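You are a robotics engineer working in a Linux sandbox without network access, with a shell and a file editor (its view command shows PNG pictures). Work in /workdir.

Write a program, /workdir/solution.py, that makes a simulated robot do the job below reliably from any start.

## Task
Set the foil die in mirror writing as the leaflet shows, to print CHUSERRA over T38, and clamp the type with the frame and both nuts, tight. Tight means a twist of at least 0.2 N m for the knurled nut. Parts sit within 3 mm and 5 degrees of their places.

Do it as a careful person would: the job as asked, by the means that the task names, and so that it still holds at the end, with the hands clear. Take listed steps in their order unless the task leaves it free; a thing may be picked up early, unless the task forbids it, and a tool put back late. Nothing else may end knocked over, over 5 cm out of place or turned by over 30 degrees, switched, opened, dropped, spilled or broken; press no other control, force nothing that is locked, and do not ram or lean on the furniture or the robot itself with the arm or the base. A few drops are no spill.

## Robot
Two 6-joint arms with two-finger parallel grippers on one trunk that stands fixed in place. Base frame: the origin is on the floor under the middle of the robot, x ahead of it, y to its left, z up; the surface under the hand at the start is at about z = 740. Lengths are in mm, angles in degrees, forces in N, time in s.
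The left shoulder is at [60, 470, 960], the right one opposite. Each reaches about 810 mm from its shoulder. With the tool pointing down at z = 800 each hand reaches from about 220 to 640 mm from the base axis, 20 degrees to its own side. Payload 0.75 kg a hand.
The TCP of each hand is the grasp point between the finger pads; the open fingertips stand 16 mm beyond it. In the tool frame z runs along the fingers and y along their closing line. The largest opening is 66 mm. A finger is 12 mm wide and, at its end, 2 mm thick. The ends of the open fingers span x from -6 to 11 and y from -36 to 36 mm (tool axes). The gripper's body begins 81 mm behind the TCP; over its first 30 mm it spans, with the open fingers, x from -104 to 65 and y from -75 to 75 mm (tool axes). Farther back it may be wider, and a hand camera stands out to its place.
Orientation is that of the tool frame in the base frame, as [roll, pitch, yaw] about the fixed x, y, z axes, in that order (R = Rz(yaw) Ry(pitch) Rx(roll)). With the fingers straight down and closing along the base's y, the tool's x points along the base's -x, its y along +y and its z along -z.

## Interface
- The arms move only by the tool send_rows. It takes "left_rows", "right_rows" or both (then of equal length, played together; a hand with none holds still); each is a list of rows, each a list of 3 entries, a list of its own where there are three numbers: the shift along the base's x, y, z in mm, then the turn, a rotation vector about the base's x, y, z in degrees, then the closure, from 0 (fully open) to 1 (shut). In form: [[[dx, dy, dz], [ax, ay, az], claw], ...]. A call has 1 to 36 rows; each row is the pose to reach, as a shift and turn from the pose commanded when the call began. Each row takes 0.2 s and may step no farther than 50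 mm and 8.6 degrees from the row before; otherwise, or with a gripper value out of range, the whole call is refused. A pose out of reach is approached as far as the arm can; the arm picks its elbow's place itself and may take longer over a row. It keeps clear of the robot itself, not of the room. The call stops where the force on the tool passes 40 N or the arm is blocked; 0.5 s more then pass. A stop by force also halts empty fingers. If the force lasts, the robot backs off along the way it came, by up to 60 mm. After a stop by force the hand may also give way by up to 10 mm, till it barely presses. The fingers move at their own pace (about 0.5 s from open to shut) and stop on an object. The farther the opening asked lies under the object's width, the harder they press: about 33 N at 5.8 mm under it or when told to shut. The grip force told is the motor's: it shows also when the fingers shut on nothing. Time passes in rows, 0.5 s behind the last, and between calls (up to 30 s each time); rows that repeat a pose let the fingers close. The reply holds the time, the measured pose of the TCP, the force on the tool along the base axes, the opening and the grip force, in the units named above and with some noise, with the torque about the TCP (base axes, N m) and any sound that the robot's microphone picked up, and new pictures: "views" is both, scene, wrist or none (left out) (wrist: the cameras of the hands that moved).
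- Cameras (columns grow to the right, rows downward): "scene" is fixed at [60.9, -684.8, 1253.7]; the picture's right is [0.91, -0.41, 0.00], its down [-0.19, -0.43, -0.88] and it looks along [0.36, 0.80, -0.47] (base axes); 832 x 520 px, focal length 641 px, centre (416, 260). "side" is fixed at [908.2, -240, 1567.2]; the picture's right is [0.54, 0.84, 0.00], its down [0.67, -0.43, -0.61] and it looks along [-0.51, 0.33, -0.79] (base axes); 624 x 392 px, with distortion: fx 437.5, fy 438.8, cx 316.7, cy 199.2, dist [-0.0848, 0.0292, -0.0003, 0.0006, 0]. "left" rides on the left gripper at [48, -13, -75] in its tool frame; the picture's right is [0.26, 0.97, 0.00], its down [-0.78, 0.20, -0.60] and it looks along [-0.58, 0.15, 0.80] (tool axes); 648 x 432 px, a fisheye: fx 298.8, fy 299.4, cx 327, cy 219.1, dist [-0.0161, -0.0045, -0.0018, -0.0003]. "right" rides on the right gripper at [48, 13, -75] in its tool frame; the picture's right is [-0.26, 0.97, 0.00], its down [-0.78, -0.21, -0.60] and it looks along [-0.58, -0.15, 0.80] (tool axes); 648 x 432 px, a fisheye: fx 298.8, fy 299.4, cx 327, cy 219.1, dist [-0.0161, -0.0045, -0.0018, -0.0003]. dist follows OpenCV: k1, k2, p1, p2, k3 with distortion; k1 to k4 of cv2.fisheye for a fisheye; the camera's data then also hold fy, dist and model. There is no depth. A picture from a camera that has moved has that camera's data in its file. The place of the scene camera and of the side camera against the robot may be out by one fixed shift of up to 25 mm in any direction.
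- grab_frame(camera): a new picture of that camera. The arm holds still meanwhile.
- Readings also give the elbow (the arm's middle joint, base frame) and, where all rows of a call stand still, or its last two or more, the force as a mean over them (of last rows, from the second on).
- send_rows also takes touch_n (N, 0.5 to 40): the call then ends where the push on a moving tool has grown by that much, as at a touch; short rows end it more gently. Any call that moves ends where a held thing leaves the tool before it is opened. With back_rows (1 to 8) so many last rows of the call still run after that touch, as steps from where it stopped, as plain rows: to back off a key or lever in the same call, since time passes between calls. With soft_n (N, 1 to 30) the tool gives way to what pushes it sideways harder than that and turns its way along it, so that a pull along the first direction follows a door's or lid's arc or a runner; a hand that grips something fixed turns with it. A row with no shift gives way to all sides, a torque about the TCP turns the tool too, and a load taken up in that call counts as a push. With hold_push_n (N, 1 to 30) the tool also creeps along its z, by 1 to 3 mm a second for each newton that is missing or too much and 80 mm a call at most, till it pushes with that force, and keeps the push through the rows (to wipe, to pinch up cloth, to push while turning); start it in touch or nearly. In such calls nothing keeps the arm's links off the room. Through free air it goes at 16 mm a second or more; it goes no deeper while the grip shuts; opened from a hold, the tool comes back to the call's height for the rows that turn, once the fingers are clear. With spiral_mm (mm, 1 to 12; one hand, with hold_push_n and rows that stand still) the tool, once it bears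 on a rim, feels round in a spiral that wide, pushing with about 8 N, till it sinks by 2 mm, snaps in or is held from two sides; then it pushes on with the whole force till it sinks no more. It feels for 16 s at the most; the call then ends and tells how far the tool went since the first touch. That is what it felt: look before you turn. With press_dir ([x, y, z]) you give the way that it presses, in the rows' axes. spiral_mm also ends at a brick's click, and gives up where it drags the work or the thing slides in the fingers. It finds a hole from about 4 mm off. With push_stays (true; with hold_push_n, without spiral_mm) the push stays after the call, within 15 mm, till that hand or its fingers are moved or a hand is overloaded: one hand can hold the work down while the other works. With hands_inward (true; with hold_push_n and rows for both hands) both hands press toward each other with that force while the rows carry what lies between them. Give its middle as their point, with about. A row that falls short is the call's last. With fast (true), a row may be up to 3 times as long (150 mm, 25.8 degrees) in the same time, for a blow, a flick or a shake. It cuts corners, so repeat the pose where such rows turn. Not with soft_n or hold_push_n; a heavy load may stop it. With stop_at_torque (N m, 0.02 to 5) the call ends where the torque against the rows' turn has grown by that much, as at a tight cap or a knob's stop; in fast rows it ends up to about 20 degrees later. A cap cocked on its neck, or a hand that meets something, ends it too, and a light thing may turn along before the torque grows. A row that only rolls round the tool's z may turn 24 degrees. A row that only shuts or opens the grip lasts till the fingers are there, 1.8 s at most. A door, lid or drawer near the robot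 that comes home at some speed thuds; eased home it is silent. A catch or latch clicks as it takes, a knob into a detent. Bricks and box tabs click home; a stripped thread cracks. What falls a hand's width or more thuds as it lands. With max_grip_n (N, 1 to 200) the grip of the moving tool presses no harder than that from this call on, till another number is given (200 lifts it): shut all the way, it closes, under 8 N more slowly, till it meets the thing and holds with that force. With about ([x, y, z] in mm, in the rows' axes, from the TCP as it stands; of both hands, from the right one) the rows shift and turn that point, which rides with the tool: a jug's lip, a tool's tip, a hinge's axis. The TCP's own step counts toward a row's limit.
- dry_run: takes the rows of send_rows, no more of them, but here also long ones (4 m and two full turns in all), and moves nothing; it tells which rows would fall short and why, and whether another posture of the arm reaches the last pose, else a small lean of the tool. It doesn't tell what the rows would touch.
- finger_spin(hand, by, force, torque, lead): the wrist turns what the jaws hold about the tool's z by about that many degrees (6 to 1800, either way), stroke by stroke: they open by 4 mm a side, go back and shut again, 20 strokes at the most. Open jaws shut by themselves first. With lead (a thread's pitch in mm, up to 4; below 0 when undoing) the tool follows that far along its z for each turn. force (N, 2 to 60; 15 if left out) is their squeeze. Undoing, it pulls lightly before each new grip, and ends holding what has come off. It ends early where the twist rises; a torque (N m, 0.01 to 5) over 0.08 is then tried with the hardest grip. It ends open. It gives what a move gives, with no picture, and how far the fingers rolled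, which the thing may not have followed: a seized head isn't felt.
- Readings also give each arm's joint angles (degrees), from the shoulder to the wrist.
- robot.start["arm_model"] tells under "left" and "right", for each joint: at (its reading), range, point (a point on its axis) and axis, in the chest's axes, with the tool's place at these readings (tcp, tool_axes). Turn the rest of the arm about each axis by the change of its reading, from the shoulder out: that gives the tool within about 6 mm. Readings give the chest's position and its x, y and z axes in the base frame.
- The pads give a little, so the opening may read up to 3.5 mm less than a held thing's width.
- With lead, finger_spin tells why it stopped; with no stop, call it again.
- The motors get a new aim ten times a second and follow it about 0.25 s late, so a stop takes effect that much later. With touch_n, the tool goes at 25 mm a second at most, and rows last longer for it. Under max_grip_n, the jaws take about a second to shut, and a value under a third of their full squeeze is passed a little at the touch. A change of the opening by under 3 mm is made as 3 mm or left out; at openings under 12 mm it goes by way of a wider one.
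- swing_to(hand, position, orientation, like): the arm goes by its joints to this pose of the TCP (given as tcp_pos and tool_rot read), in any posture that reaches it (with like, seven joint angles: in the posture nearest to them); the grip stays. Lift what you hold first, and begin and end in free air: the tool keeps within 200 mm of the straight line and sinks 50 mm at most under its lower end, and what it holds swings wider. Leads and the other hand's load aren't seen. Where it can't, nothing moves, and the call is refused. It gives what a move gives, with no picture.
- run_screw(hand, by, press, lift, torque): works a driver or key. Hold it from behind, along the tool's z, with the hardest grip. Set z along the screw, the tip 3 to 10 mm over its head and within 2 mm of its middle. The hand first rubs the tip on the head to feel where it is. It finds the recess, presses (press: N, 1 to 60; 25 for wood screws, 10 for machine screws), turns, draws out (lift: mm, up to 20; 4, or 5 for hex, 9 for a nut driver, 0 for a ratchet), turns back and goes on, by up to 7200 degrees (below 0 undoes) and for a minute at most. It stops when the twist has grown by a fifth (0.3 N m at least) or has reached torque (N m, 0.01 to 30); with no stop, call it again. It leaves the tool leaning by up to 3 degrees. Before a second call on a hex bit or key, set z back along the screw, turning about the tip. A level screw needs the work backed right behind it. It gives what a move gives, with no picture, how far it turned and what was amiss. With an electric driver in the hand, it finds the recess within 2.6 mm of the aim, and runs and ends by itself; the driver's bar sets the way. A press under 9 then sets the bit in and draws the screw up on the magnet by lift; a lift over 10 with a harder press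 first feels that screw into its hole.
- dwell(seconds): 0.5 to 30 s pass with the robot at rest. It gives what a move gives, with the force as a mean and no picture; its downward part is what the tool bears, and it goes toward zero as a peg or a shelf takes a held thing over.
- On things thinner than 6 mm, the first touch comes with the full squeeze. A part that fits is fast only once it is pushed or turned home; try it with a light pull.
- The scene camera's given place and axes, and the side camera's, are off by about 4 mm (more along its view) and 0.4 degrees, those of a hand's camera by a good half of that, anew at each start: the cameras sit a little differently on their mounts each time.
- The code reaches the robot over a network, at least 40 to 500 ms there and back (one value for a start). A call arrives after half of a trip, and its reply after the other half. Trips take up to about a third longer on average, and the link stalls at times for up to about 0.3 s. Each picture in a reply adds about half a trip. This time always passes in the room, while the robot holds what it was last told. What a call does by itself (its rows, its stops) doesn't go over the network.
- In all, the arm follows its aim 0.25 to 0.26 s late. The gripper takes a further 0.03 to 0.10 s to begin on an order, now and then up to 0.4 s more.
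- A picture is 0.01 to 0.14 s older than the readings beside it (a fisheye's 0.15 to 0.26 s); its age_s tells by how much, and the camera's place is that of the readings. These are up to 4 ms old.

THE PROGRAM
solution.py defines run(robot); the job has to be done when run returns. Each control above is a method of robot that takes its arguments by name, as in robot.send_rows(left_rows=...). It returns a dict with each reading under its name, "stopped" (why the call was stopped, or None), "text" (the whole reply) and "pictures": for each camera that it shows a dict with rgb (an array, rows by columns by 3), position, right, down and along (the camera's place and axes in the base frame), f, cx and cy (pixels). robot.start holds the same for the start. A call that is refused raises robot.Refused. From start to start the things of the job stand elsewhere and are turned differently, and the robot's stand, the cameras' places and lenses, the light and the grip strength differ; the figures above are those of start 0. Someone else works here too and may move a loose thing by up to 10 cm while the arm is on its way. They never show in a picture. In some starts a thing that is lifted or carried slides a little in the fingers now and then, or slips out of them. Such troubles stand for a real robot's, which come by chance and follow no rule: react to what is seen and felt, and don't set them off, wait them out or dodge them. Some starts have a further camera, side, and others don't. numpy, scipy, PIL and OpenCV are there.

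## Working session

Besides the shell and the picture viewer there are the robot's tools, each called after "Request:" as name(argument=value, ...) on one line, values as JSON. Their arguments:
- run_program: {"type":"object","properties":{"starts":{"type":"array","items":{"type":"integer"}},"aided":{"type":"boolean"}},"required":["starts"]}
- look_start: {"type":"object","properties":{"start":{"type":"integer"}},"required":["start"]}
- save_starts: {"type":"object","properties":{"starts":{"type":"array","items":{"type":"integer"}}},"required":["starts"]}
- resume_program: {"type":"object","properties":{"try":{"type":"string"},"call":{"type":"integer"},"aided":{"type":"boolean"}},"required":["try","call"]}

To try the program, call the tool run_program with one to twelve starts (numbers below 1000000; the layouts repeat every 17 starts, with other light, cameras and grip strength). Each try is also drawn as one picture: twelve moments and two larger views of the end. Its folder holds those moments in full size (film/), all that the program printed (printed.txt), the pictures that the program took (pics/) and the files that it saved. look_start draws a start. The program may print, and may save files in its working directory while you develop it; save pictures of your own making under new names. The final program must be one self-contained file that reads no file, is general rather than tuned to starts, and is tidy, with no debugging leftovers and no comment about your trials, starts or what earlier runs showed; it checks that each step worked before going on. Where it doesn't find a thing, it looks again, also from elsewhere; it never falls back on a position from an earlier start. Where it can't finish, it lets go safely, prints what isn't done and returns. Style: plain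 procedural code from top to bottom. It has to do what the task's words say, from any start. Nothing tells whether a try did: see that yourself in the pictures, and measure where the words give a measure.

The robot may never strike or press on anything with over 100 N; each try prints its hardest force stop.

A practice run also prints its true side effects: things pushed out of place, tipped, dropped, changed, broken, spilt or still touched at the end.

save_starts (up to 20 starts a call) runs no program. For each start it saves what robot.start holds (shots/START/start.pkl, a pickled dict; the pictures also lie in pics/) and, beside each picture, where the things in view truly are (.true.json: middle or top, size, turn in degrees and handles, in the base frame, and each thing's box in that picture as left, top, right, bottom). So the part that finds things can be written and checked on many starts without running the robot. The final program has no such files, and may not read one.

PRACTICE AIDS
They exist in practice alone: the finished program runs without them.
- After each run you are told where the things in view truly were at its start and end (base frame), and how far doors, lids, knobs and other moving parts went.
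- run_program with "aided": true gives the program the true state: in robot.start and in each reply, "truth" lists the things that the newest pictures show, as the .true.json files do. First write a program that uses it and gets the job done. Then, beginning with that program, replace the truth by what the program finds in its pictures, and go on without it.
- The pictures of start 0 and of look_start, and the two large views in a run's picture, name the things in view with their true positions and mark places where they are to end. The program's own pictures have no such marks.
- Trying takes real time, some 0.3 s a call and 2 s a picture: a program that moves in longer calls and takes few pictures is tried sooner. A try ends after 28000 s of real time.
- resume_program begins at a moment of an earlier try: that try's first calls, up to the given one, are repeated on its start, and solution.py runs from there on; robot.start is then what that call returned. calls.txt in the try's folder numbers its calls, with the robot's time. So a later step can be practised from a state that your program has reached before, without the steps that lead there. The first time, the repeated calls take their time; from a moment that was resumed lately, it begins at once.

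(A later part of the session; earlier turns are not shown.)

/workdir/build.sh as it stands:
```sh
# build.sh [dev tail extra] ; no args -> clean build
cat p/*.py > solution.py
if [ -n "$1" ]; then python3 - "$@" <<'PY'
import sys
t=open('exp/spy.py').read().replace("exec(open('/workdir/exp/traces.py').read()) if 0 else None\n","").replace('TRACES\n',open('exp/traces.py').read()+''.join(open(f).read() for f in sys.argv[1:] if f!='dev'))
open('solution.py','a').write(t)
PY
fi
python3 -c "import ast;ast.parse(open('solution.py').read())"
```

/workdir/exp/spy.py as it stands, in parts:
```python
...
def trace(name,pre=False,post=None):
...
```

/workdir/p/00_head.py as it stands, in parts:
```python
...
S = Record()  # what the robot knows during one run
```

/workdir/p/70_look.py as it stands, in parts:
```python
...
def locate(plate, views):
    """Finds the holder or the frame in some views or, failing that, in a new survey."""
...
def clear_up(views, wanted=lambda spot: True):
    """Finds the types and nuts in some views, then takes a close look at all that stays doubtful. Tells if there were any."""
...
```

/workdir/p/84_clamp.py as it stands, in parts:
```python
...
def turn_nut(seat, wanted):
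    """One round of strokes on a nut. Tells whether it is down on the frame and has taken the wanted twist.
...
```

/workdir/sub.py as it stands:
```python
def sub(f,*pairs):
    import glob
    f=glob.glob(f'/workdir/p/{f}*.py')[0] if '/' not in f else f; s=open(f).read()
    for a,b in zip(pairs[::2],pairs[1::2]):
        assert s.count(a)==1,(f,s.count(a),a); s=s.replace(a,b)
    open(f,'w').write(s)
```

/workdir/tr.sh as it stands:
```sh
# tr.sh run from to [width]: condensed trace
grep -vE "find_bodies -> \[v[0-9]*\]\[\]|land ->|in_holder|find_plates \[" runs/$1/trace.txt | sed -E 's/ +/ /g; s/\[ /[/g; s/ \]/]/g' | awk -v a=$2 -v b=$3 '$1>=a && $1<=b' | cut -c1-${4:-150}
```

```bash
cd /workdir; python3 tend.py 029_start39 029_start30; bash tr.sh 029_start39 355 470 150 | grep -vE "see_holder|plan_move" | head -70
```

```text
029_start39 slides 0 calls 904 t 2112.5
   before C-0.6 H+0.5 U+0.5 S+0.8 E+0.5 R+1.5 R+1.8 A+1.7 T+0.3 3+1.0 8-0.4
   end    C-0.3 H+0.5 U+0.9 S+1.1 E+0.8 R+1.8 R+2.1 A+2.9 T+0.7 3+0.7 8+0.3 framez25 nutz34 nutz34
029_start30 slides 2 calls 877 t 2109.7
   before C-0.5 H-0.1 U+0.5 S+1.3 E+1.4 R+1.7 R+2.6 A+2.9 T+0.1 3+0.5 8-0.6
   end    C+0.2 H+0.6 U+1.2 S+1.0 E+1.1 R+2.4 R+0.3 A+0.6 T+0.4 3+0.8 8-0.3 framez25 nutz34 nutz34
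 355 1225 check_type -> T True -0.1 [0. 0.5]/[-8 -1] [-0.2 0.2]/[0 -1] (3s)
 355 1225 ===== setting type 3
 355 1225 advance <3 [379.9 315. 762.] yaw -156.8 lean 0 |3 d[-2.1 -1. 0.] yaw -157 tilt 0> seat type 3
 357 1234 still_there -> True v106 <3 [380.4 314.8 762.] yaw -157.2 lean 0 |3 d[-1.6 -1.2 0.] yaw -157 tilt 0> 
 362 1249 pick -> True width 15.5 (16s)
 362 1249 seat_type left seat type 3 0
 363 1254 see_load -> v107 <3 [399.4 106.8 829.7] yaw -104.9 lean 6 |3 d[-1.6 -1.2 0.7] yaw -105 tilt 6> hold [4.9 -0.2 33.1] 
 375 1290 check_type -> 3 True 0.6 [0.5 0.2]/[3 1] [0.8 0.2]/[0 -1] [0.8 0.2]/[-4 5] (8s)
 375 1290 ===== setting type 8
 375 1290 advance <8 [545.3 38.4 762.2] yaw 9.5 lean 0 |8 d[-1.7 -0.6 0.2] yaw 9 tilt 0> seat type 8
 377 1299 still_there -> True v111 <8 [544.8 37.6 762.2] yaw 8.1 lean 0 |8 d[-2.2 -1.4 0.2] yaw 9 tilt 0> 
 382 1314 pick -> True width 15.5 (14s)
 382 1314 seat_type left seat type 8 0
 383 1321 see_load -> v112 <8 [403.2 119.7 824.7] yaw -104.7 lean 6 |8 d[-1.8 -2.3 -0.3] yaw -105 tilt 6> hold [9.5 -0. 33.] 
 394 1351 check_type -> 8 True 0.3 [0.3 -0.2]/[-8 -1] [0.3 -0.2]/[0 -1] (2s)
 394 1351 ===== lining up the type and putting on the frame
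 398 1360 check_type -> H True 0.6 [0.8 0.2]/[-7 2] [0.5 0.5]/[-1 -2] 
 398 1360 check_type -> E True 1.2 [1.2 0.5]/[-4 2] [1.2 0.4]/[-1 -2] 
 398 1360 check_type -> A True 2.0 [2. 0.3]/[-4 2] [2. 0.]/[2 -2] 
 398 1360 check_type -> C True 0.1 [-0. 0.3]/[-2 -2] [0.2 0.2]/[-8 2] 
 398 1360 check_type -> 8 True -0.0 [-0. -0.2]/[-3 4] [0. -0.2]/[-1 0] 
 398 1360 check_type -> R True 1.5 [1.5 0.5]/[-3 2] [1.5 0.2]/[-7 2] 
 398 1360 check_type -> T True 0.2 [0.2 0.3]/[0 0] [0.2 0.2]/[-5 4] 
 398 1360 check_type -> 3 True 0.8 [1. 0.2]/[-4 4] [0.6 0.4]/[-2 0] 
 398 1360 check_type -> U True 0.9 [1. 0.]/[-6 2] [0.8 0.]/[0 -2] 
 398 1360 check_type -> S True 1.1 [1.2 0.4]/[-5 2] [1. 0.4]/[1 -2] 
 398 1360 check_type -> R True 2.0 [2. 0.2]/[-6 2] [2. 0.2]/[1 -2] 
 398 1360 advance <frame [544.4 267.8 752.1] yaw -147.1 lean 0 |frame d[-1.6 -1.2 0.1] yaw -147 tilt 0> seat the frame
 400 1369 still_there -> True v119 <frame [543.9 267.9 752.1] yaw -147.2 lean 0 |frame d[-2.1 -1.1 0.1] yaw -147 tilt 0> 
 407 1390 pick -> True width 59.4 (18s)
 407 1390 seat_frame left seat the frame 0
 408 1394 see_load -> v120 <frame [456.2 66.8 815.2] yaw -105.2 lean 1 |frame d[-2.8 -1.2 0.2] yaw -105 tilt 1> hold [2.2 -0.2 18.9] 
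 415 1415 height_on_studs -> frame 21.7 likely 21.0 s0.95 v121 <frame [416.1 83.7 774.2] yaw -104.7 lean 0 |frame d[-1.9 -0.3 1.2] yaw -105 tilt 0> 
 419 1425 check_type -> H True 0.0 [-0. 0.3]/[-7 2] [0. 0.]/[-1 -2] 
 419 1425 check_type -> E True 0.5 [0.5 0.]/[-4 2] [0.5 0.]/[-1 -2] 
 419 1425 check_type -> A True 1.5 [1.5 0.2]/[-4 2] [1.5 -0.3]/[2 -2] 
 419 1425 check_type -> C True -0.6 [-0.5 -0.2]/[-2 -2] [-0.7 -0.2]/[-8 2] 
 419 1425 check_type -> 8 True -0.5 [-0.5 -0.7]/[-3 4] [-0.5 -0.5]/[-1 0] 
 419 1425 check_type -> R True 1.0 [0.8 -0.3]/[-3 2] [1.3 0.2]/[-7 2] 
 419 1425 check_type -> T True -0.5 [-0.5 -0.3]/[-5 4] [-0.5 -0.]/[0 0] 
 419 1425 check_type -> 3 True 0.2 [0.2 -0.2]/[-4 4] [0.2 -0.1]/[-2 0] 
 419 1425 check_type -> U True 0.2 [0.2 -0.2]/[-6 2] [0.2 -0.5]/[0 -2] 
 419 1425 check_type -> S True 0.5 [0.5 -0.]/[-5 2] [0.5 -0.1]/[-2 -2] 
 419 1425 check_type -> R True 1.5 [1.5 0.2]/[-5 2] [1.5 -0.2]/[1 -2] 
 419 1425 ===== putting on the first nut
 419 1425 advance <nut [355.2 147.3 753.1] yaw 30.2 lean 0 |nut d[-1.8 -0.7 0.1] yaw -38 tilt 0> seat the first nut
 421 1436 still_there -> True v126 <nut [354.8 146.3 753.2] yaw 30.2 lean 0 |nut d[-2.2 -1.7 0.2] yaw -38 tilt 0> 
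 426 1456 pick -> True width 25.2 (19s)
 426 1456 seat_nut left seat the first nut 0
 427 1459 see_load -> v127 <nut [396.4 13.9 836.2] yaw 15.2 lean 0 |nut d[-2.6 -0.1 1.2] yaw -52 tilt 0> hold [4.3 -0.2 16.4] 
 431 1471 feel_in left
 432 1471 STOPPED stopped in row 2 (left hand): the force on the tool passed its limit at 40 N (the readings are from after the stop); the commanded p
 435 1488 height_on_studs -> nut 35.9 likely 36.0 s0.79 v128 <nut [396.4 10.9 788.7] yaw -104.8 lean 0 |nut d[-2.6 -1.1 -0.3] yaw -36 tilt 0> 
 435 1488 height_on_studs -> nut 35.9 likely 36.0 s0.79 v128 <nut [396.4 10.9 788.6] yaw -104.8 lean 0 |nut d[-2.6 -1.1 -0.4] yaw -36 tilt 0> 
 435 1488 ===== putting on the second nut
 435 1488 advance <nut [357.6 -199.2 753.] yaw -16.0 lean 0 |nut d[-1.4 -1.2 0.] yaw -165 tilt 0> seat the second nut
 440 1504 still_there -> True v129 <nut [357.5 -199.4 753.1] yaw -16.0 lean 0 |nut d[-1.5 -1.4 0.1] yaw -165 tilt 0> 
 444 1518 pick -> True width 23.5 (22s)
 444 1518 put_down right plan(right w24.6 j34.6 th0 tw0 put)
 445 1522 see_load -> v130 <nut [371.8 -33. 799.6] yaw 0.1 lean 0 |nut d[-2.2 -1. 0.6] yaw -143 tilt 0> hold [1.2 0.1 16.4] 
 450 1535 still_there -> True v131 <nut [366.8 -40.1 753.1] yaw 0.0 lean 0 |nut d[-1.2 -1.1 0.1] yaw -143 tilt 0> 
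 450 1535 advance <nut [366.8 -40.1 753.1] yaw 0.0 lean 0 |nut d[-1.2 -1.1 0.1] yaw -143 tilt 0> seat the second nut
 453 1547 still_there -> True v132 <nut [365.5 -40.3 753.1] yaw 0.0 lean 0 |nut d[-2.5 -1.3 0.1] yaw -143 tilt 0> 
 459 1568 pick -> True width 25.2 (21s)
 459 1568 seat_nut left seat the second nut 0
 460 1572 see_load -> v133 <nut [435.6 155.7 831.9] yaw 45.1 lean 0 |nut d[-2.4 -1.3 0.9] yaw -99 tilt 0> hold [3.7 -0.1 16.8] 
 466 1586 height_on_studs -> nut 35.4 likely 36.0 s0.69 v134 <nut [435. 155.5 788.8] yaw -104.8 lean 0 |nut d[-2. -1.5 -0.2] yaw -112 tilt 0> 
 466 1586 height_on_studs -> nut 35.4 likely 36.0 s0.71 v134 <nut [435.1 155.5 788.8] yaw -104.8 lean 0 |nut d[-1.9 -1.5 -0.2] yaw -112 tilt 0> 
 466 1586 ===== tightening the first nut
```

View /workdir/runs/029_start39/film.png

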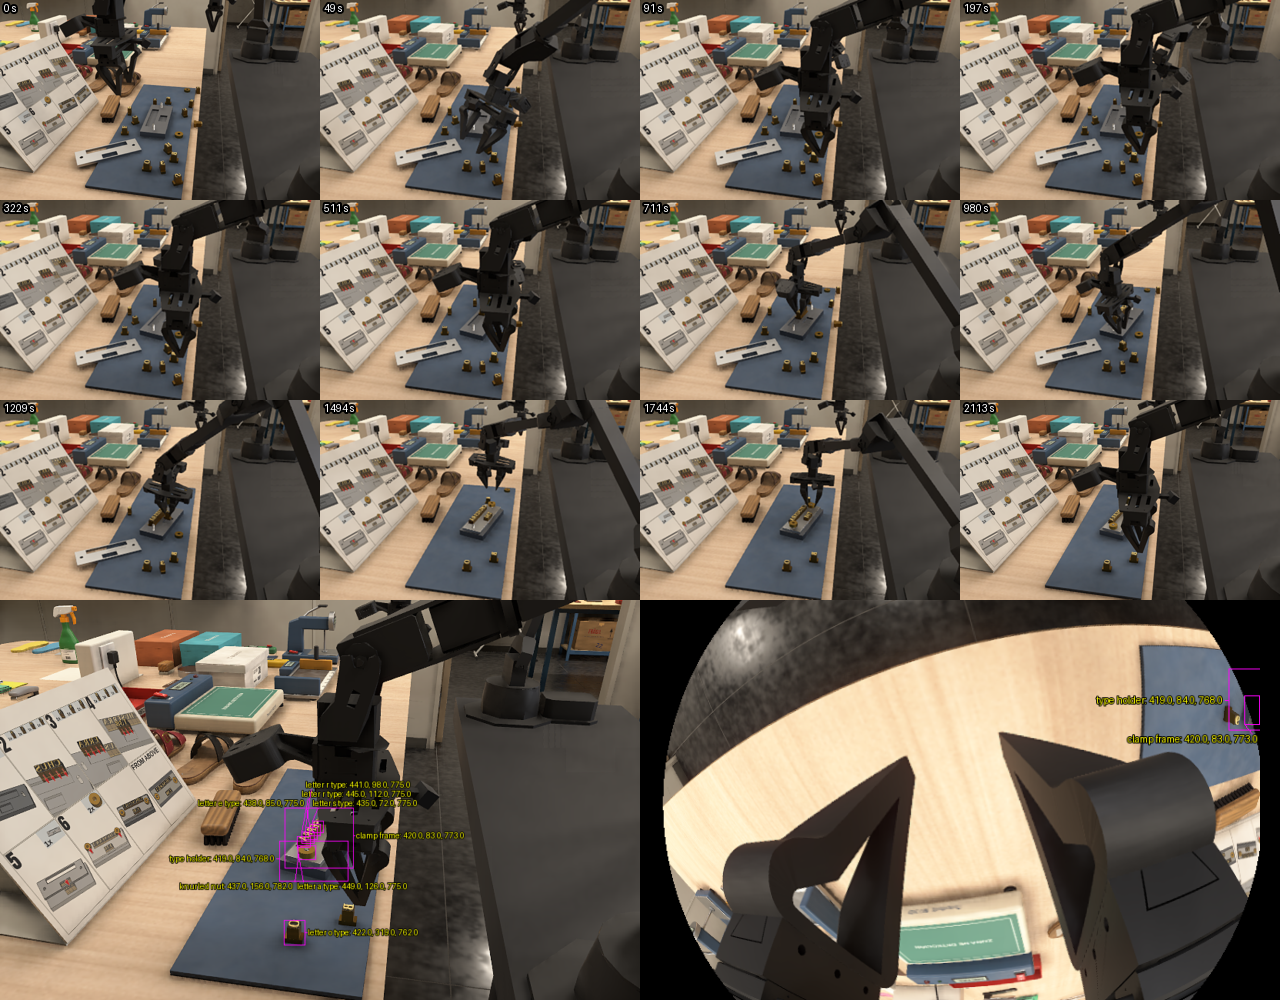

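```bash
cd /workdir; python3 - <<'EOF'
from sub import sub
sub('82','tolerance=2.2','tolerance=1.8')
sub('90','''    locate(S.frame, views)
    clear_up(views)
''','''    locate(S.frame, views)
    with suppress(Mishap):
        clear_up(views)
''')
EOF
bash build.sh dev
cat > tsum.sh <<'EOF'
# tsum.sh NNN: summary of a dev batch
R=$(ls runs | grep ^$1); python3 tend.py $R | grep -v before | paste - - | sed -E 's/ +/ /g'
for r in $R; do echo "== $r $(head -3 runs/$r/printed.txt) done=$(grep -c DONE runs/$r/trace.txt) $(grep -E "stroke ->|turn_nut" runs/$r/trace.txt | awk '/stroke/{s=$5} /turn_nut.* 0.3 /{printf "%s ",s}')"; grep -E "STOPPED|SHORT|raises" runs/$r/trace.txt | grep -vE "advance raises|it sank|STOPPED.*held thing" | sed -E 's/ +/ /g; s/stopped in row//' | cut -c1-110; done
EOF
for r in runs/029*; do awk '/seat_frame/{f=1} f&&/adjust_type/{print FILENAME, $1}' $r/trace.txt; done
```

```text
runs/029_start35/trace.txt 466
runs/029_start36/trace.txt 616
runs/029_start37/trace.txt 497
runs/029_start37/trace.txt 515
```

Request:
run_program(starts=[40,41,42,43,44,45,46,47,48,49,50,51], aided=true)

```text
start 40: the program ran to its end; ended at 1605 s after 378 calls; force stops 0; side effects: none; picture: runs/030_start40/film.png
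truly, at the start (base frame, mm): type holder middle [487.0, -20.0, 768.0], turned -90.0 degrees; letter c type middle [383.0, -128.0, 762.0], turned -60.0 degrees; letter h type middle [583.0, 13.0, 762.0], turned -16.0 degrees; letter u type middle [465.0, -328.0, 762.0], turned 146.0 degrees; letter s type middle [386.0, 22.0, 762.0], turned 140.0 degrees; letter e type middle [490.0, 279.0, 762.0], turned 108.0 degrees; letter r type middle [570.0, -118.0, 762.0], turned 109.0 degrees; letter r type middle [418.0, -76.0, 762.0], turned 139.0 degrees; letter a type middle [527.0, -374.0, 750.0], turned 11.0 degrees; letter t type middle [529.0, -140.0, 762.0], turned -106.0 degrees; figure three type middle [379.0, 62.0, 762.0], turned -70.0 degrees; figure eight type middle [555.0, -302.0, 762.0], turned -169.0 degrees; clamp frame middle [593.0, 202.0, 752.0], turned 95.0 degrees; knurled nut middle [593.0, -203.0, 753.0], turned 56.0 degrees; knurled nut middle [491.0, -208.0, 753.0], turned -109.0 degrees; letter b type middle [407.0, 172.0, 762.0], turned -90.0 degrees
truly, at the end (base frame, mm): type holder middle [449.0, -18.0, 768.0], turned -69.0 degrees; letter c type middle [485.0, -60.0, 775.0], turned -69.0 degrees; letter h type middle [479.0, -46.0, 775.0], turned -69.0 degrees; letter u type middle [465.0, -328.0, 762.0], turned 146.0 degrees; letter s type middle [447.0, 126.0, 762.0], turned -90.0 degrees; letter e type middle [490.0, 279.0, 762.0], turned 108.0 degrees; letter r type middle [570.0, -118.0, 762.0], turned 109.0 degrees; letter r type middle [445.0, -212.0, 762.0], turned -180.0 degrees; letter a type middle [527.0, -374.0, 750.0], turned 11.0 degrees; letter t type middle [529.0, -140.0, 762.0], turned -106.0 degrees; figure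 three type middle [469.0, 172.0, 762.0], turned -30.0 degrees; figure eight type middle [555.0, -302.0, 762.0], turned -169.0 degrees; clamp frame middle [593.0, 202.0, 752.0], turned 95.0 degrees; knurled nut middle [593.0, -203.0, 753.0], turned 56.0 degrees; knurled nut middle [491.0, -208.0, 753.0], turned -109.0 degrees; letter o type middle [472.0, 219.0, 762.0], turned -90.0 degrees
Not done: setting type U and all that follows (too many tries).

start 41: the program ran to its end; ended at 2028 s after 845 calls; force stops 0; side effects: none; picture: runs/030_start41/film.png
truly, at the start (base frame, mm): type holder middle [380.0, 68.0, 768.0], turned -90.0 degrees; letter c type middle [276.0, -97.0, 762.0], turned -80.0 degrees; letter h type middle [466.0, 57.0, 762.0], turned -69.0 degrees; letter u type middle [419.0, -139.0, 762.0], turned -10.0 degrees; letter s type middle [457.0, -15.0, 762.0], turned 82.0 degrees; letter e type middle [304.0, 96.0, 762.0], turned -173.0 degrees; letter r type middle [312.0, 15.0, 762.0], turned 58.0 degrees; letter r type middle [517.0, 253.0, 758.0], turned -77.0 degrees; letter a type middle [270.0, -152.0, 762.0], turned 66.0 degrees; letter t type middle [480.0, -240.0, 762.0], turned -71.0 degrees; figure three type middle [278.0, 171.0, 762.0], turned 139.0 degrees; figure eight type middle [420.0, -227.0, 762.0], turned 4.0 degrees; clamp frame middle [436.0, 378.0, 752.0], turned -4.0 degrees; knurled nut middle [486.0, -70.0, 753.0], turned -15.0 degrees; knurled nut middle [370.0, -197.0, 753.0], turned -57.0 degrees; figure six type middle [364.0, -77.0, 762.0], turned -90.0 degrees
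truly, at the end (base frame, mm): type holder middle [380.0, 67.0, 768.0], turned -90.0 degrees; letter c type middle [398.0, 16.0, 775.0], turned -90.0 degrees; letter h type middle [398.0, 31.0, 775.0], turned -91.0 degrees; letter u type middle [398.0, 46.0, 775.0], turned -90.0 degrees; letter s type middle [398.0, 60.0, 775.0], turned -90.0 degrees; letter e type middle [398.0, 72.0, 775.0], turned -90.0 degrees; letter r type middle [398.0, 87.0, 775.0], turned -91.0 degrees; letter r type middle [398.0, 102.0, 775.0], turned -91.0 degrees; letter a type middle [398.0, 118.0, 775.0], turned -91.0 degrees; letter t type middle [362.0, 54.0, 775.0], turned -91.0 degrees; figure three type middle [362.0, 67.0, 775.0], turned -91.0 degrees; figure eight type middle [362.0, 80.0, 775.0], turned -91.0 degrees; clamp frame middle [381.0, 67.0, 773.0], turned -91.0 degrees; knurled nut middle [380.0, -8.0, 782.0], turned -105.0 degrees; knurled nut middle [381.0, 142.0, 782.0], turned -45.0 degrees; letter o type middle [366.0, 307.0, 762.0], turned -90.0 degrees

start 42: the program ran to its end; ended at 2431 s after 968 calls; force stops 0; side effects: none; picture: runs/030_start42/film.png
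truly, at the start (base frame, mm): type holder middle [433.0, 77.0, 768.0], turned -90.0 degrees; letter c type middle [521.0, 123.0, 762.0], turned 43.0 degrees; letter h type middle [340.0, 415.0, 748.0], turned -78.0 degrees; letter u type middle [467.0, -43.0, 762.0], turned 152.0 degrees; letter s type middle [325.0, 158.0, 762.0], turned 23.0 degrees; letter e type middle [333.0, 202.0, 762.0], turned 16.0 degrees; letter r type middle [334.0, -224.0, 762.0], turned -70.0 degrees; letter r type middle [584.0, 356.0, 747.0], turned 31.0 degrees; letter a type middle [531.0, -229.0, 762.0], turned -77.0 degrees; letter t type middle [351.0, 103.0, 762.0], turned 113.0 degrees; figure three type middle [577.0, 166.0, 746.0], turned 37.0 degrees; figure eight type middle [470.0, -132.0, 762.0], turned -23.0 degrees; clamp frame middle [507.0, 292.0, 752.0], turned -90.0 degrees; knurled nut middle [440.0, 218.0, 753.0], turned -173.0 degrees; knurled nut middle [539.0, -147.0, 753.0], turned -132.0 degrees; figure six type middle [419.0, -68.0, 762.0], turned -90.0 degrees
truly, at the end (base frame, mm): type holder middle [391.0, 82.0, 768.0], turned -121.0 degrees; letter c type middle [381.0, 29.0, 775.0], turned -121.0 degrees; letter h type middle [388.0, 42.0, 775.0], turned -121.0 degrees; letter u type middle [396.0, 55.0, 775.0], turned -121.0 degrees; letter s type middle [403.0, 67.0, 775.0], turned -121.0 degrees; letter e type middle [410.0, 78.0, 775.0], turned -121.0 degrees; letter r type middle [417.0, 90.0, 775.0], turned -121.0 degrees; letter r type middle [425.0, 104.0, 775.0], turned -121.0 degrees; letter a type middle [433.0, 117.0, 775.0], turned -121.0 degrees; letter t type middle [369.0, 80.0, 775.0], turned -121.0 degrees; figure three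 type middle [376.0, 91.0, 775.0], turned -121.0 degrees; figure eight type middle [382.0, 102.0, 775.0], turned -121.0 degrees; clamp frame middle [391.0, 81.0, 773.0], turned -121.0 degrees; knurled nut middle [353.0, 18.0, 782.0], turned 13.0 degrees; knurled nut middle [430.0, 147.0, 782.0], turned -40.0 degrees; letter o type middle [417.0, 316.0, 762.0], turned -90.0 degrees

start 43: the program ran to its end; ended at 2638 s after 1064 calls; force stops 0; side effects: none; picture: runs/030_start43/film.png
truly, at the start (base frame, mm): type holder middle [487.0, 80.0, 768.0], turned -90.0 degrees; letter c type middle [462.0, -210.0, 762.0], turned 142.0 degrees; letter h type middle [417.0, 238.0, 762.0], turned -96.0 degrees; letter u type middle [381.0, -122.0, 762.0], turned 10.0 degrees; letter s type middle [572.0, 207.0, 762.0], turned -23.0 degrees; letter e type middle [416.0, 128.0, 762.0], turned 2.0 degrees; letter r type middle [515.0, -263.0, 747.0], turned -152.0 degrees; letter r type middle [581.0, 398.0, 762.0], turned 100.0 degrees; letter a type middle [583.0, -60.0, 762.0], turned -26.0 degrees; letter t type middle [420.0, 35.0, 762.0], turned 151.0 degrees; figure three type middle [421.0, 354.0, 762.0], turned 85.0 degrees; figure eight type middle [587.0, -261.0, 746.0], turned -33.0 degrees; clamp frame middle [601.0, 307.0, 752.0], turned -22.0 degrees; knurled nut middle [378.0, 122.0, 753.0], turned -160.0 degrees; knurled nut middle [472.0, -254.0, 745.0], turned 173.0 degrees; letter b type middle [407.0, 272.0, 762.0], turned -90.0 degrees
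truly, at the end (base frame, mm): type holder middle [442.0, 93.0, 768.0], turned -124.0 degrees; letter c type middle [429.0, 41.0, 775.0], turned -124.0 degrees; letter h type middle [437.0, 53.0, 775.0], turned -124.0 degrees; letter u type middle [446.0, 65.0, 775.0], turned -124.0 degrees; letter s type middle [453.0, 77.0, 775.0], turned -124.0 degrees; letter e type middle [460.0, 87.0, 775.0], turned -124.0 degrees; letter r type middle [477.0, 112.0, 775.0], turned -124.0 degrees; letter r type middle [468.0, 99.0, 775.0], turned -124.0 degrees; letter a type middle [486.0, 125.0, 775.0], turned -124.0 degrees; letter t type middle [420.0, 92.0, 775.0], turned -124.0 degrees; figure three type middle [427.0, 103.0, 775.0], turned -124.0 degrees; figure eight type middle [435.0, 114.0, 775.0], turned -124.0 degrees; clamp frame middle [442.0, 92.0, 773.0], turned -124.0 degrees; knurled nut middle [400.0, 31.0, 782.0], turned 52.0 degrees; knurled nut middle [484.0, 155.0, 782.0], turned 123.0 degrees; letter b type middle [407.0, 272.0, 762.0], turned -90.0 degrees

start 44: the program ran to its end; ended at 2124 s after 836 calls; force stops 0; side effects: none; picture: runs/030_start44/film.png
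truly, at the start (base frame, mm): type holder middle [387.0, -70.0, 768.0], turned -90.0 degrees; letter c type middle [461.0, -339.0, 762.0], turned 26.0 degrees; letter h type middle [328.0, 94.0, 762.0], turned -90.0 degrees; letter u type middle [460.0, -96.0, 762.0], turned 135.0 degrees; letter s type middle [462.0, -164.0, 762.0], turned 40.0 degrees; letter e type middle [350.0, 224.0, 762.0], turned -50.0 degrees; letter r type middle [374.0, -260.0, 762.0], turned 120.0 degrees; letter r type middle [510.0, -12.0, 762.0], turned 51.0 degrees; letter a type middle [294.0, -206.0, 762.0], turned -2.0 degrees; letter t type middle [312.0, -270.0, 762.0], turned -172.0 degrees; figure three type middle [405.0, 178.0, 762.0], turned -171.0 degrees; figure eight type middle [454.0, 23.0, 762.0], turned -119.0 degrees; clamp frame middle [507.0, 209.0, 752.0], turned -122.0 degrees; knurled nut middle [284.0, -39.0, 753.0], turned 128.0 degrees; knurled nut middle [442.0, -279.0, 753.0], turned 115.0 degrees; letter b type middle [307.0, 122.0, 762.0], turned -90.0 degrees
truly, at the end (base frame, mm): type holder middle [387.0, -71.0, 768.0], turned -91.0 degrees; letter c type middle [404.0, -122.0, 775.0], turned -91.0 degrees; letter h type middle [404.0, -107.0, 775.0], turned -91.0 degrees; letter u type middle [405.0, -92.0, 775.0], turned -91.0 degrees; letter s type middle [405.0, -79.0, 775.0], turned -91.0 degrees; letter e type middle [405.0, -66.0, 775.0], turned -91.0 degrees; letter r type middle [406.0, -36.0, 775.0], turned -91.0 degrees; letter r type middle [405.0, -52.0, 775.0], turned -91.0 degrees; letter a type middle [406.0, -21.0, 775.0], turned -91.0 degrees; letter t type middle [369.0, -84.0, 775.0], turned -91.0 degrees; figure three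 type middle [369.0, -71.0, 775.0], turned -91.0 degrees; figure eight type middle [369.0, -58.0, 775.0], turned -91.0 degrees; clamp frame middle [387.0, -72.0, 773.0], turned -91.0 degrees; knurled nut middle [388.0, 4.0, 782.0], turned -114.0 degrees; knurled nut middle [385.0, -146.0, 781.0], turned -1.0 degrees; figure six type middle [372.0, -215.0, 762.0], turned -90.0 degrees

start 45: the program ran to its end; ended at 3075 s after 1117 calls; force stops 0; side effects: none; picture: runs/030_start45/film.png
truly, at the start (base frame, mm): type holder middle [509.0, -27.0, 768.0], turned 149.0 degrees; letter c type middle [505.0, -191.0, 762.0], turned -149.0 degrees; letter h type middle [586.0, 130.0, 762.0], turned -120.0 degrees; letter u type middle [465.0, 134.0, 762.0], turned 31.0 degrees; letter s type middle [401.0, 292.0, 762.0], turned 36.0 degrees; letter e type middle [368.0, -20.0, 762.0], turned -32.0 degrees; letter r type middle [400.0, 160.0, 762.0], turned -88.0 degrees; letter r type middle [637.0, 85.0, 750.0], turned 82.0 degrees; letter a type middle [502.0, -303.0, 762.0], turned 21.0 degrees; letter t type middle [480.0, -271.0, 762.0], turned 59.0 degrees; figure three type middle [405.0, 101.0, 762.0], turned -84.0 degrees; figure eight type middle [371.0, -263.0, 762.0], turned -30.0 degrees; clamp frame middle [535.0, 296.0, 752.0], turned -91.0 degrees; knurled nut middle [408.0, -161.0, 753.0], turned 128.0 degrees; knurled nut middle [550.0, -275.0, 753.0], turned 129.0 degrees; letter b type middle [401.0, 204.0, 762.0], turned -90.0 degrees
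truly, at the end (base frame, mm): type holder middle [426.0, -13.0, 768.0], turned 117.0 degrees; letter c type middle [386.0, 25.0, 775.0], turned 117.0 degrees; letter h type middle [393.0, 12.0, 775.0], turned 117.0 degrees; letter u type middle [401.0, -4.0, 775.0], turned 117.0 degrees; letter s type middle [408.0, -16.0, 775.0], turned 117.0 degrees; letter e type middle [414.0, -28.0, 775.0], turned 117.0 degrees; letter r type middle [420.0, -40.0, 775.0], turned 117.0 degrees; letter r type middle [427.0, -53.0, 775.0], turned 117.0 degrees; letter a type middle [433.0, -66.0, 775.0], turned 117.0 degrees; letter t type middle [436.0, 7.0, 775.0], turned 117.0 degrees; figure three type middle [442.0, -4.0, 775.0], turned 117.0 degrees; figure eight type middle [448.0, -16.0, 775.0], turned 117.0 degrees; clamp frame middle [425.0, -12.0, 773.0], turned 117.0 degrees; knurled nut middle [392.0, 54.0, 782.0], turned -70.0 degrees; knurled nut middle [460.0, -79.0, 782.0], turned -9.0 degrees; letter o type middle [466.0, 251.0, 762.0], turned -90.0 degrees

start 46: the program ran to its end; ended at 3261 s after 1203 calls; force stops 0; side effects: none; picture: runs/030_start46/film.png
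truly, at the start (base frame, mm): type holder middle [505.0, 40.0, 768.0], turned 112.0 degrees; letter c type middle [502.0, -252.0, 762.0], turned 133.0 degrees; letter h type middle [361.0, 254.0, 758.0], turned -71.0 degrees; letter u type middle [395.0, 30.0, 762.0], turned 153.0 degrees; letter s type middle [624.0, 205.0, 754.0], turned -3.0 degrees; letter e type middle [387.0, -70.0, 762.0], turned 57.0 degrees; letter r type middle [410.0, -217.0, 762.0], turned -33.0 degrees; letter r type middle [394.0, 116.0, 762.0], turned -51.0 degrees; letter a type middle [375.0, -258.0, 762.0], turned -118.0 degrees; letter t type middle [556.0, -202.0, 762.0], turned 22.0 degrees; figure three type middle [488.0, 185.0, 762.0], turned 13.0 degrees; figure eight type middle [540.0, -288.0, 762.0], turned 5.0 degrees; clamp frame middle [534.0, 305.0, 752.0], turned -91.0 degrees; knurled nut middle [455.0, -152.0, 753.0], turned -153.0 degrees; knurled nut middle [580.0, -90.0, 753.0], turned 170.0 degrees; figure six type middle [472.0, -115.0, 762.0], turned -90.0 degrees
truly, at the end (base frame, mm): type holder middle [448.0, 22.0, 768.0], turned 80.0 degrees; letter c type middle [439.0, 75.0, 775.0], turned 80.0 degrees; letter h type middle [437.0, 60.0, 775.0], turned 80.0 degrees; letter u type middle [434.0, 45.0, 775.0], turned 80.0 degrees; letter s type middle [432.0, 31.0, 775.0], turned 80.0 degrees; letter e type middle [430.0, 17.0, 775.0], turned 80.0 degrees; letter r type middle [427.0, 3.0, 775.0], turned 80.0 degrees; letter r type middle [424.0, -11.0, 775.0], turned 80.0 degrees; letter a type middle [422.0, -25.0, 775.0], turned 80.0 degrees; letter t type middle [468.0, 31.0, 775.0], turned 80.0 degrees; figure three type middle [466.0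, 18.0, 775.0], turned 80.0 degrees; figure eight type middle [463.0, 5.0, 775.0], turned 80.0 degrees; clamp frame middle [448.0, 22.0, 773.0], turned 79.0 degrees; knurled nut middle [435.0, -52.0, 782.0], turned -59.0 degrees; knurled nut middle [462.0, 95.0, 782.0], turned -106.0 degrees; letter o type middle [472.0, 269.0, 762.0], turned -90.0 degrees

start 47: the program ran to its end; ended at 2147 s after 903 calls; force stops 0; side effects: none; picture: runs/030_start47/film.png
truly, at the start (base frame, mm): type holder middle [388.0, 20.0, 768.0], turned -90.0 degrees; letter c type middle [318.0, -50.0, 762.0], turned -73.0 degrees; letter h type middle [505.0, 35.0, 762.0], turned 100.0 degrees; letter u type middle [259.0, 29.0, 747.0], turned -178.0 degrees; letter s type middle [269.0, 195.0, 754.0], turned 4.0 degrees; letter e type middle [444.0, 214.0, 762.0], turned 135.0 degrees; letter r type middle [496.0, 115.0, 762.0], turned 91.0 degrees; letter r type middle [312.0, -98.0, 762.0], turned 97.0 degrees; letter a type middle [455.0, -224.0, 762.0], turned 35.0 degrees; letter t type middle [333.0, -151.0, 762.0], turned -146.0 degrees; figure three type middle [496.0, 78.0, 762.0], turned -9.0 degrees; figure eight type middle [468.0, -298.0, 762.0], turned -70.0 degrees; clamp frame middle [452.0, 337.0, 752.0], turned 93.0 degrees; knurled nut middle [491.0, -40.0, 753.0], turned -136.0 degrees; knurled nut middle [315.0, -196.0, 753.0], turned -35.0 degrees; letter b type middle [309.0, 213.0, 762.0], turned -90.0 degrees
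truly, at the end (base frame, mm): type holder middle [387.0, 20.0, 768.0], turned -91.0 degrees; letter c type middle [404.0, -32.0, 775.0], turned -91.0 degrees; letter h type middle [404.0, -17.0, 775.0], turned -91.0 degrees; letter u type middle [405.0, -2.0, 775.0], turned -91.0 degrees; letter s type middle [405.0, 12.0, 775.0], turned -91.0 degrees; letter e type middle [405.0, 26.0, 775.0], turned -92.0 degrees; letter r type middle [405.0, 40.0, 775.0], turned -91.0 degrees; letter r type middle [406.0, 55.0, 775.0], turned -91.0 degrees; letter a type middle [406.0, 70.0, 775.0], turned -92.0 degrees; letter t type middle [369.0, 7.0, 775.0], turned -91.0 degrees; figure three type middle [369.0, 20.0, 775.0], turned -91.0 degrees; figure eight type middle [370.0, 34.0, 775.0], turned -91.0 degrees; clamp frame middle [388.0, 19.0, 773.0], turned -92.0 degrees; knurled nut middle [385.0, -55.0, 782.0], turned 95.0 degrees; knurled nut middle [389.0, 95.0, 782.0], turned -79.0 degrees; letter o type middle [375.0, 260.0, 762.0], turned -90.0 degrees

start 48: the program ran to its end; ended at 2058 s after 878 calls; force stops 0; side effects: none; picture: runs/030_start48/film.png
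truly, at the start (base frame, mm): type holder middle [387.0, 30.0, 768.0], turned -90.0 degrees; letter c type middle [330.0, -186.0, 762.0], turned 76.0 degrees; letter h type middle [491.0, 60.0, 762.0], turned 13.0 degrees; letter u type middle [476.0, 23.0, 762.0], turned 90.0 degrees; letter s type middle [433.0, 330.0, 762.0], turned -4.0 degrees; letter e type middle [392.0, 327.0, 762.0], turned 136.0 degrees; letter r type middle [340.0, 166.0, 762.0], turned 37.0 degrees; letter r type middle [481.0, 349.0, 762.0], turned 39.0 degrees; letter a type middle [533.0, -63.0, 747.0], turned -32.0 degrees; letter t type middle [441.0, -324.0, 750.0], turned -166.0 degrees; figure three type middle [305.0, 345.0, 762.0], turned 92.0 degrees; figure eight type middle [462.0, -101.0, 762.0], turned 93.0 degrees; clamp frame middle [518.0, 241.0, 751.0], turned -17.0 degrees; knurled nut middle [309.0, 76.0, 753.0], turned -60.0 degrees; knurled nut middle [336.0, -258.0, 753.0], turned -2.0 degrees; figure six type middle [372.0, -115.0, 762.0], turned -90.0 degrees
truly, at the end (base frame, mm): type holder middle [386.0, 30.0, 768.0], turned -91.0 degrees; letter c type middle [403.0, -21.0, 775.0], turned -91.0 degrees; letter h type middle [404.0, -7.0, 775.0], turned -91.0 degrees; letter u type middle [404.0, 9.0, 775.0], turned -91.0 degrees; letter s type middle [404.0, 22.0, 775.0], turned -91.0 degrees; letter e type middle [404.0, 35.0, 775.0], turned -91.0 degrees; letter r type middle [405.0, 49.0, 775.0], turned -91.0 degrees; letter r type middle [405.0, 64.0, 775.0], turned -91.0 degrees; letter a type middle [405.0, 80.0, 775.0], turned -90.0 degrees; letter t type middle [368.0, 17.0, 775.0], turned -91.0 degrees; figure three type middle [368.0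, 30.0, 775.0], turned -91.0 degrees; figure eight type middle [368.0, 42.0, 775.0], turned -91.0 degrees; clamp frame middle [387.0, 29.0, 773.0], turned -91.0 degrees; knurled nut middle [385.0, -45.0, 782.0], turned -174.0 degrees; knurled nut middle [387.0, 105.0, 782.0], turned -65.0 degrees; letter o type middle [372.0, 269.0, 762.0], turned -90.0 degrees

start 49: the program ran to its end; ended at 2421 s after 937 calls; force stops 0; side effects: none; picture: runs/030_start49/film.png
truly, at the start (base frame, mm): type holder middle [386.0, 27.0, 768.0], turned -91.0 degrees; letter c type middle [495.0, -42.0, 762.0], turned 35.0 degrees; letter h type middle [340.0, 371.0, 748.0], turned 119.0 degrees; letter u type middle [469.0, -272.0, 762.0], turned -143.0 degrees; letter s type middle [329.0, 147.0, 762.0], turned -49.0 degrees; letter e type middle [388.0, 185.0, 762.0], turned 16.0 degrees; letter r type middle [288.0, -145.0, 762.0], turned -142.0 degrees; letter r type middle [500.0, 80.0, 762.0], turned -146.0 degrees; letter a type middle [286.0, 23.0, 762.0], turned 157.0 degrees; letter t type middle [288.0, -81.0, 762.0], turned 119.0 degrees; figure three type middle [316.0, 80.0, 762.0], turned 115.0 degrees; figure eight type middle [316.0, -219.0, 762.0], turned -110.0 degrees; clamp frame middle [514.0, 263.0, 752.0], turned -142.0 degrees; knurled nut middle [270.0, 92.0, 752.0], turned -93.0 degrees; knurled nut middle [420.0, -217.0, 753.0], turned -163.0 degrees; figure six type middle [369.0, -118.0, 762.0], turned -91.0 degrees
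truly, at the end (base frame, mm): type holder middle [385.0, 26.0, 768.0], turned -91.0 degrees; letter c type middle [403.0, -25.0, 775.0], turned -91.0 degrees; letter h type middle [403.0, -11.0, 775.0], turned -91.0 degrees; letter u type middle [403.0, 5.0, 775.0], turned -91.0 degrees; letter s type middle [404.0, 18.0, 775.0], turned -91.0 degrees; letter e type middle [404.0, 31.0, 775.0], turned -91.0 degrees; letter r type middle [404.0, 62.0, 775.0], turned -91.0 degrees; letter r type middle [404.0, 46.0, 775.0], turned -91.0 degrees; letter a type middle [405.0, 77.0, 775.0], turned -91.0 degrees; letter t type middle [367.0, 13.0, 775.0], turned -91.0 degrees; figure three type middle [368.0, 26.0, 775.0], turned -91.0 degrees; figure eight type middle [368.0, 39.0, 775.0], turned -91.0 degrees; clamp frame middle [386.0, 25.0, 773.0], turned -91.0 degrees; knurled nut middle [387.0, 101.0, 782.0], turned -132.0 degrees; knurled nut middle [384.0, -49.0, 782.0], turned 56.0 degrees; letter o type middle [373.0, 266.0, 762.0], turned -91.0 degrees

start 50: the program ran to its end; ended at 2127 s after 848 calls; force stops 0; side effects: none; picture: runs/030_start50/film.png
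truly, at the start (base frame, mm): type holder middle [385.0, -117.0, 768.0], turned -90.0 degrees; letter c type middle [290.0, -87.0, 762.0], turned -120.0 degrees; letter h type middle [300.0, -196.0, 762.0], turned -120.0 degrees; letter u type middle [501.0, -293.0, 762.0], turned -172.0 degrees; letter s type middle [340.0, 64.0, 762.0], turned -7.0 degrees; letter e type middle [428.0, 5.0, 762.0], turned -172.0 degrees; letter r type middle [499.0, -22.0, 762.0], turned -72.0 degrees; letter r type middle [299.0, 199.0, 762.0], turned -78.0 degrees; letter a type middle [354.0, -401.0, 762.0], turned -47.0 degrees; letter t type middle [453.0, -39.0, 762.0], turned -44.0 degrees; figure three type middle [492.0, 127.0, 762.0], turned 40.0 degrees; figure eight type middle [470.0, -200.0, 762.0], turned -27.0 degrees; clamp frame middle [459.0, 190.0, 752.0], turned -2.0 degrees; knurled nut middle [395.0, -318.0, 753.0], turned -38.0 degrees; knurled nut middle [454.0, -266.0, 753.0], turned -28.0 degrees; letter o type middle [369.0, 122.0, 762.0], turned -90.0 degrees
truly, at the end (base frame, mm): type holder middle [384.0, -117.0, 768.0], turned -90.0 degrees; letter c type middle [402.0, -169.0, 775.0], turned -90.0 degrees; letter h type middle [402.0, -154.0, 775.0], turned -90.0 degrees; letter u type middle [402.0, -138.0, 775.0], turned -90.0 degrees; letter s type middle [402.0, -123.0, 775.0], turned -90.0 degrees; letter e type middle [402.0, -109.0, 775.0], turned -90.0 degrees; letter r type middle [402.0, -95.0, 775.0], turned -90.0 degrees; letter r type middle [402.0, -81.0, 775.0], turned -90.0 degrees; letter a type middle [402.0, -66.0, 775.0], turned -90.0 degrees; letter t type middle [366.0, -130.0, 775.0], turned -90.0 degrees; figure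 three type middle [366.0, -118.0, 775.0], turned -90.0 degrees; figure eight type middle [366.0, -104.0, 775.0], turned -90.0 degrees; clamp frame middle [385.0, -118.0, 773.0], turned -90.0 degrees; knurled nut middle [384.0, -42.0, 782.0], turned 50.0 degrees; knurled nut middle [384.0, -192.0, 782.0], turned -135.0 degrees; figure six type middle [371.0, -262.0, 762.0], turned -90.0 degrees

start 51: the program ran to its end; ended at 2758 s after 1018 calls; force stops 1, the hardest at 40 N; side effects: none; picture: runs/030_start51/film.png
truly, at the start (base frame, mm): type holder middle [499.0, 26.0, 768.0], turned 73.0 degrees; letter c type middle [402.0, -249.0, 762.0], turned 116.0 degrees; letter h type middle [331.0, 78.0, 762.0], turned -13.0 degrees; letter u type middle [441.0, 178.0, 762.0], turned -141.0 degrees; letter s type middle [329.0, 163.0, 762.0], turned -17.0 degrees; letter e type middle [367.0, 143.0, 762.0], turned 6.0 degrees; letter r type middle [334.0, 36.0, 762.0], turned 66.0 degrees; letter r type middle [360.0, 322.0, 762.0], turned 28.0 degrees; letter a type middle [495.0, -284.0, 762.0], turned 114.0 degrees; letter t type middle [359.0, -199.0, 762.0], turned 12.0 degrees; figure three type middle [364.0, 95.0, 762.0], turned -19.0 degrees; figure eight type middle [375.0, -118.0, 762.0], turned 135.0 degrees; clamp frame middle [555.0, 270.0, 752.0], turned -177.0 degrees; knurled nut middle [356.0, -53.0, 753.0], turned 12.0 degrees; knurled nut middle [332.0, -286.0, 753.0], turned 110.0 degrees; figure six type middle [422.0, -115.0, 762.0], turned -90.0 degrees
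truly, at the end (base frame, mm): type holder middle [445.0, 18.0, 768.0], turned 71.0 degrees; letter c type middle [445.0, 72.0, 775.0], turned 71.0 degrees; letter h type middle [440.0, 58.0, 775.0], turned 71.0 degrees; letter u type middle [435.0, 44.0, 775.0], turned 70.0 degrees; letter s type middle [431.0, 30.0, 775.0], turned 71.0 degrees; letter e type middle [426.0, 16.0, 775.0], turned 71.0 degrees; letter r type middle [421.0, 3.0, 775.0], turned 71.0 degrees; letter r type middle [417.0, -10.0, 775.0], turned 71.0 degrees; letter a type middle [412.0, -24.0, 775.0], turned 71.0 degrees; letter t type middle [466.0, 24.0, 775.0], turned 71.0 degrees; figure three type middle [462.0, 12.0, 775.0], turned 71.0 degrees; figure eight type middle [458.0, 0.0, 775.0], turned 71.0 degrees; clamp frame middle [445.0, 19.0, 773.0], turned 71.0 degrees; knurled nut middle [470.0, 89.0, 782.0], turned 78.0 degrees; knurled nut middle [421.0, -53.0, 782.0], turned 26.0 degrees; letter o type middle [422.0, 269.0, 762.0], turned -90.0 degrees
```

```bash
cd /workdir; bash tsum.sh 030 | cut -c1-200 | head -70
```

```text
030_start40 slides 0 calls 378 t 1605.0	030_start41 slides 3 calls 845 t 2027.7
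 end C-0.5 H-0.1 U+0.5 S+0.3 E+1.4 R+0.7 R+0.6 A-0.1 T+0.1 3+0.5 8+0.4 framez25 nutz34 nutz34	030_start42 slides 2 calls 968 t 2430.8
 end C-0.9 H-0.3 U+0.1 S-0.0 E+0.0 R+0.5 R-0.8 A-0.7 T+0.1 3+0.5 8+0.9 framez25 nutz34 nutz34	030_start43 slides 1 calls 1064 t 2637.8
 end C-1.1 H-0.1 U+0.5 S+0.4 E+1.3 R+1.2 R+0.3 A-0.2 T+0.2 3+0.6 8-0.1 framez25 nutz34 nutz34	030_start44 slides 1 calls 836 t 2123.7
 end C-0.8 H-0.4 U+0.2 S+1.0 E+1.1 R+1.4 R+0.3 A+0.6 T+0.4 3+0.8 8+0.7 framez25 nutz34 nutz33	030_start45 slides 6 calls 1117 t 3074.6
 end C+0.5 H+1.2 U-1.1 S-1.2 E-1.5 R-0.6 R-0.5 A+0.5 T+0.4 3+1.3 8+0.7 framez25 nutz34 nutz34	030_start46 slides 5 calls 1203 t 3260.7
 end C-0.9 H-0.6 U-0.3 S-0.6 E-1.6 R-1.7 R-1.1 A+0.1 T-0.6 3-0.3 8-0.7 framez25 nutz34 nutz34	030_start47 slides 2 calls 903 t 2147.5
 end C+0.2 H+0.6 U+1.2 S+1.0 E+0.1 R+0.4 R+0.3 A+0.6 T+0.4 3+0.8 8-0.3 framez25 nutz34 nutz34	030_start48 slides 1 calls 878 t 2057.5
 end C-0.8 H+0.6 U+0.2 S+1.0 E+1.1 R+1.4 R+1.3 A+0.6 T+0.4 3+0.8 8+1.7 framez25 nutz34 nutz34	030_start49 slides 3 calls 937 t 2421.1
 end C-0.8 H+0.6 U+0.2 S+1.0 E+1.1 R+0.4 R-0.7 A-0.4 T+0.4 3+0.8 8+0.7 framez25 nutz34 nutz34	030_start50 slides 5 calls 848 t 2127.3
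 end C+0.5 H+0.9 U+0.5 S-0.7 E-1.6 R-1.3 R-0.4 A-0.1 T+0.1 3+1.5 8+0.4 framez25 nutz34 nutz34	030_start51 slides 6 calls 1018 t 2757.7
 end C-0.4 H+0.1 U+0.8 S+0.1 E-1.7 R-1.3 R+0.0 A+0.5 T-0.4 3+0.4 8+0.6 framez25 nutz34 nutz34	
== 030_start40 Not done: setting type U and all that follows (too many tries). done=1 
== 030_start41  done=1 0.45 0.45 0.46 0.41 
== 030_start42  done=1 0.41 0.40 0.47 0.47 
== 030_start43  done=1 0.12 0.26 0.32 0.40 0.33 0.41 
 86 305 drag raises Mishap(' 11 (left hand): the held thing left the tool; the commanded pose is now the measu
 102 350 drag raises Mishap(' 5 (left hand): the held thing left the tool; the commanded pose is now the measu
 243 832 pick raises Mishap(' 23 (left hand): the held thing left the tool; the commanded pose is now the meas
== 030_start44  done=1 0.50 0.40 0.42 0.40 
== 030_start45  done=1 0.51 0.41 0.54 0.41 
== 030_start46  done=1 0.45 0.36 0.63 0.41 
 264 865 pick raises Mishap(' 11 (right hand): the held thing left the tool; the commanded pose is now the mea
 428 1444 seat_type raises Mishap(' 5 (right hand): the held thing left the tool; the commanded pose is now th
 454 1531 seat_type raises Mishap(' 10 (right hand): the held thing left the tool; the commanded pose is now t
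== 030_start47  done=1 0.43 0.39 0.41 0.43 
== 030_start48  done=1 0.40 0.41 0.41 0.41 
== 030_start49  done=1 0.43 0.36 0.45 0.41 
== 030_start50  done=1 0.44 0.41 0.39 0.40 
== 030_start51  done=1 0.53 0.36 0.44 0.44 
 539 2010 STOPPED  2 (right hand): the force on the tool passed its limit at 40 N (the readings are from after
```

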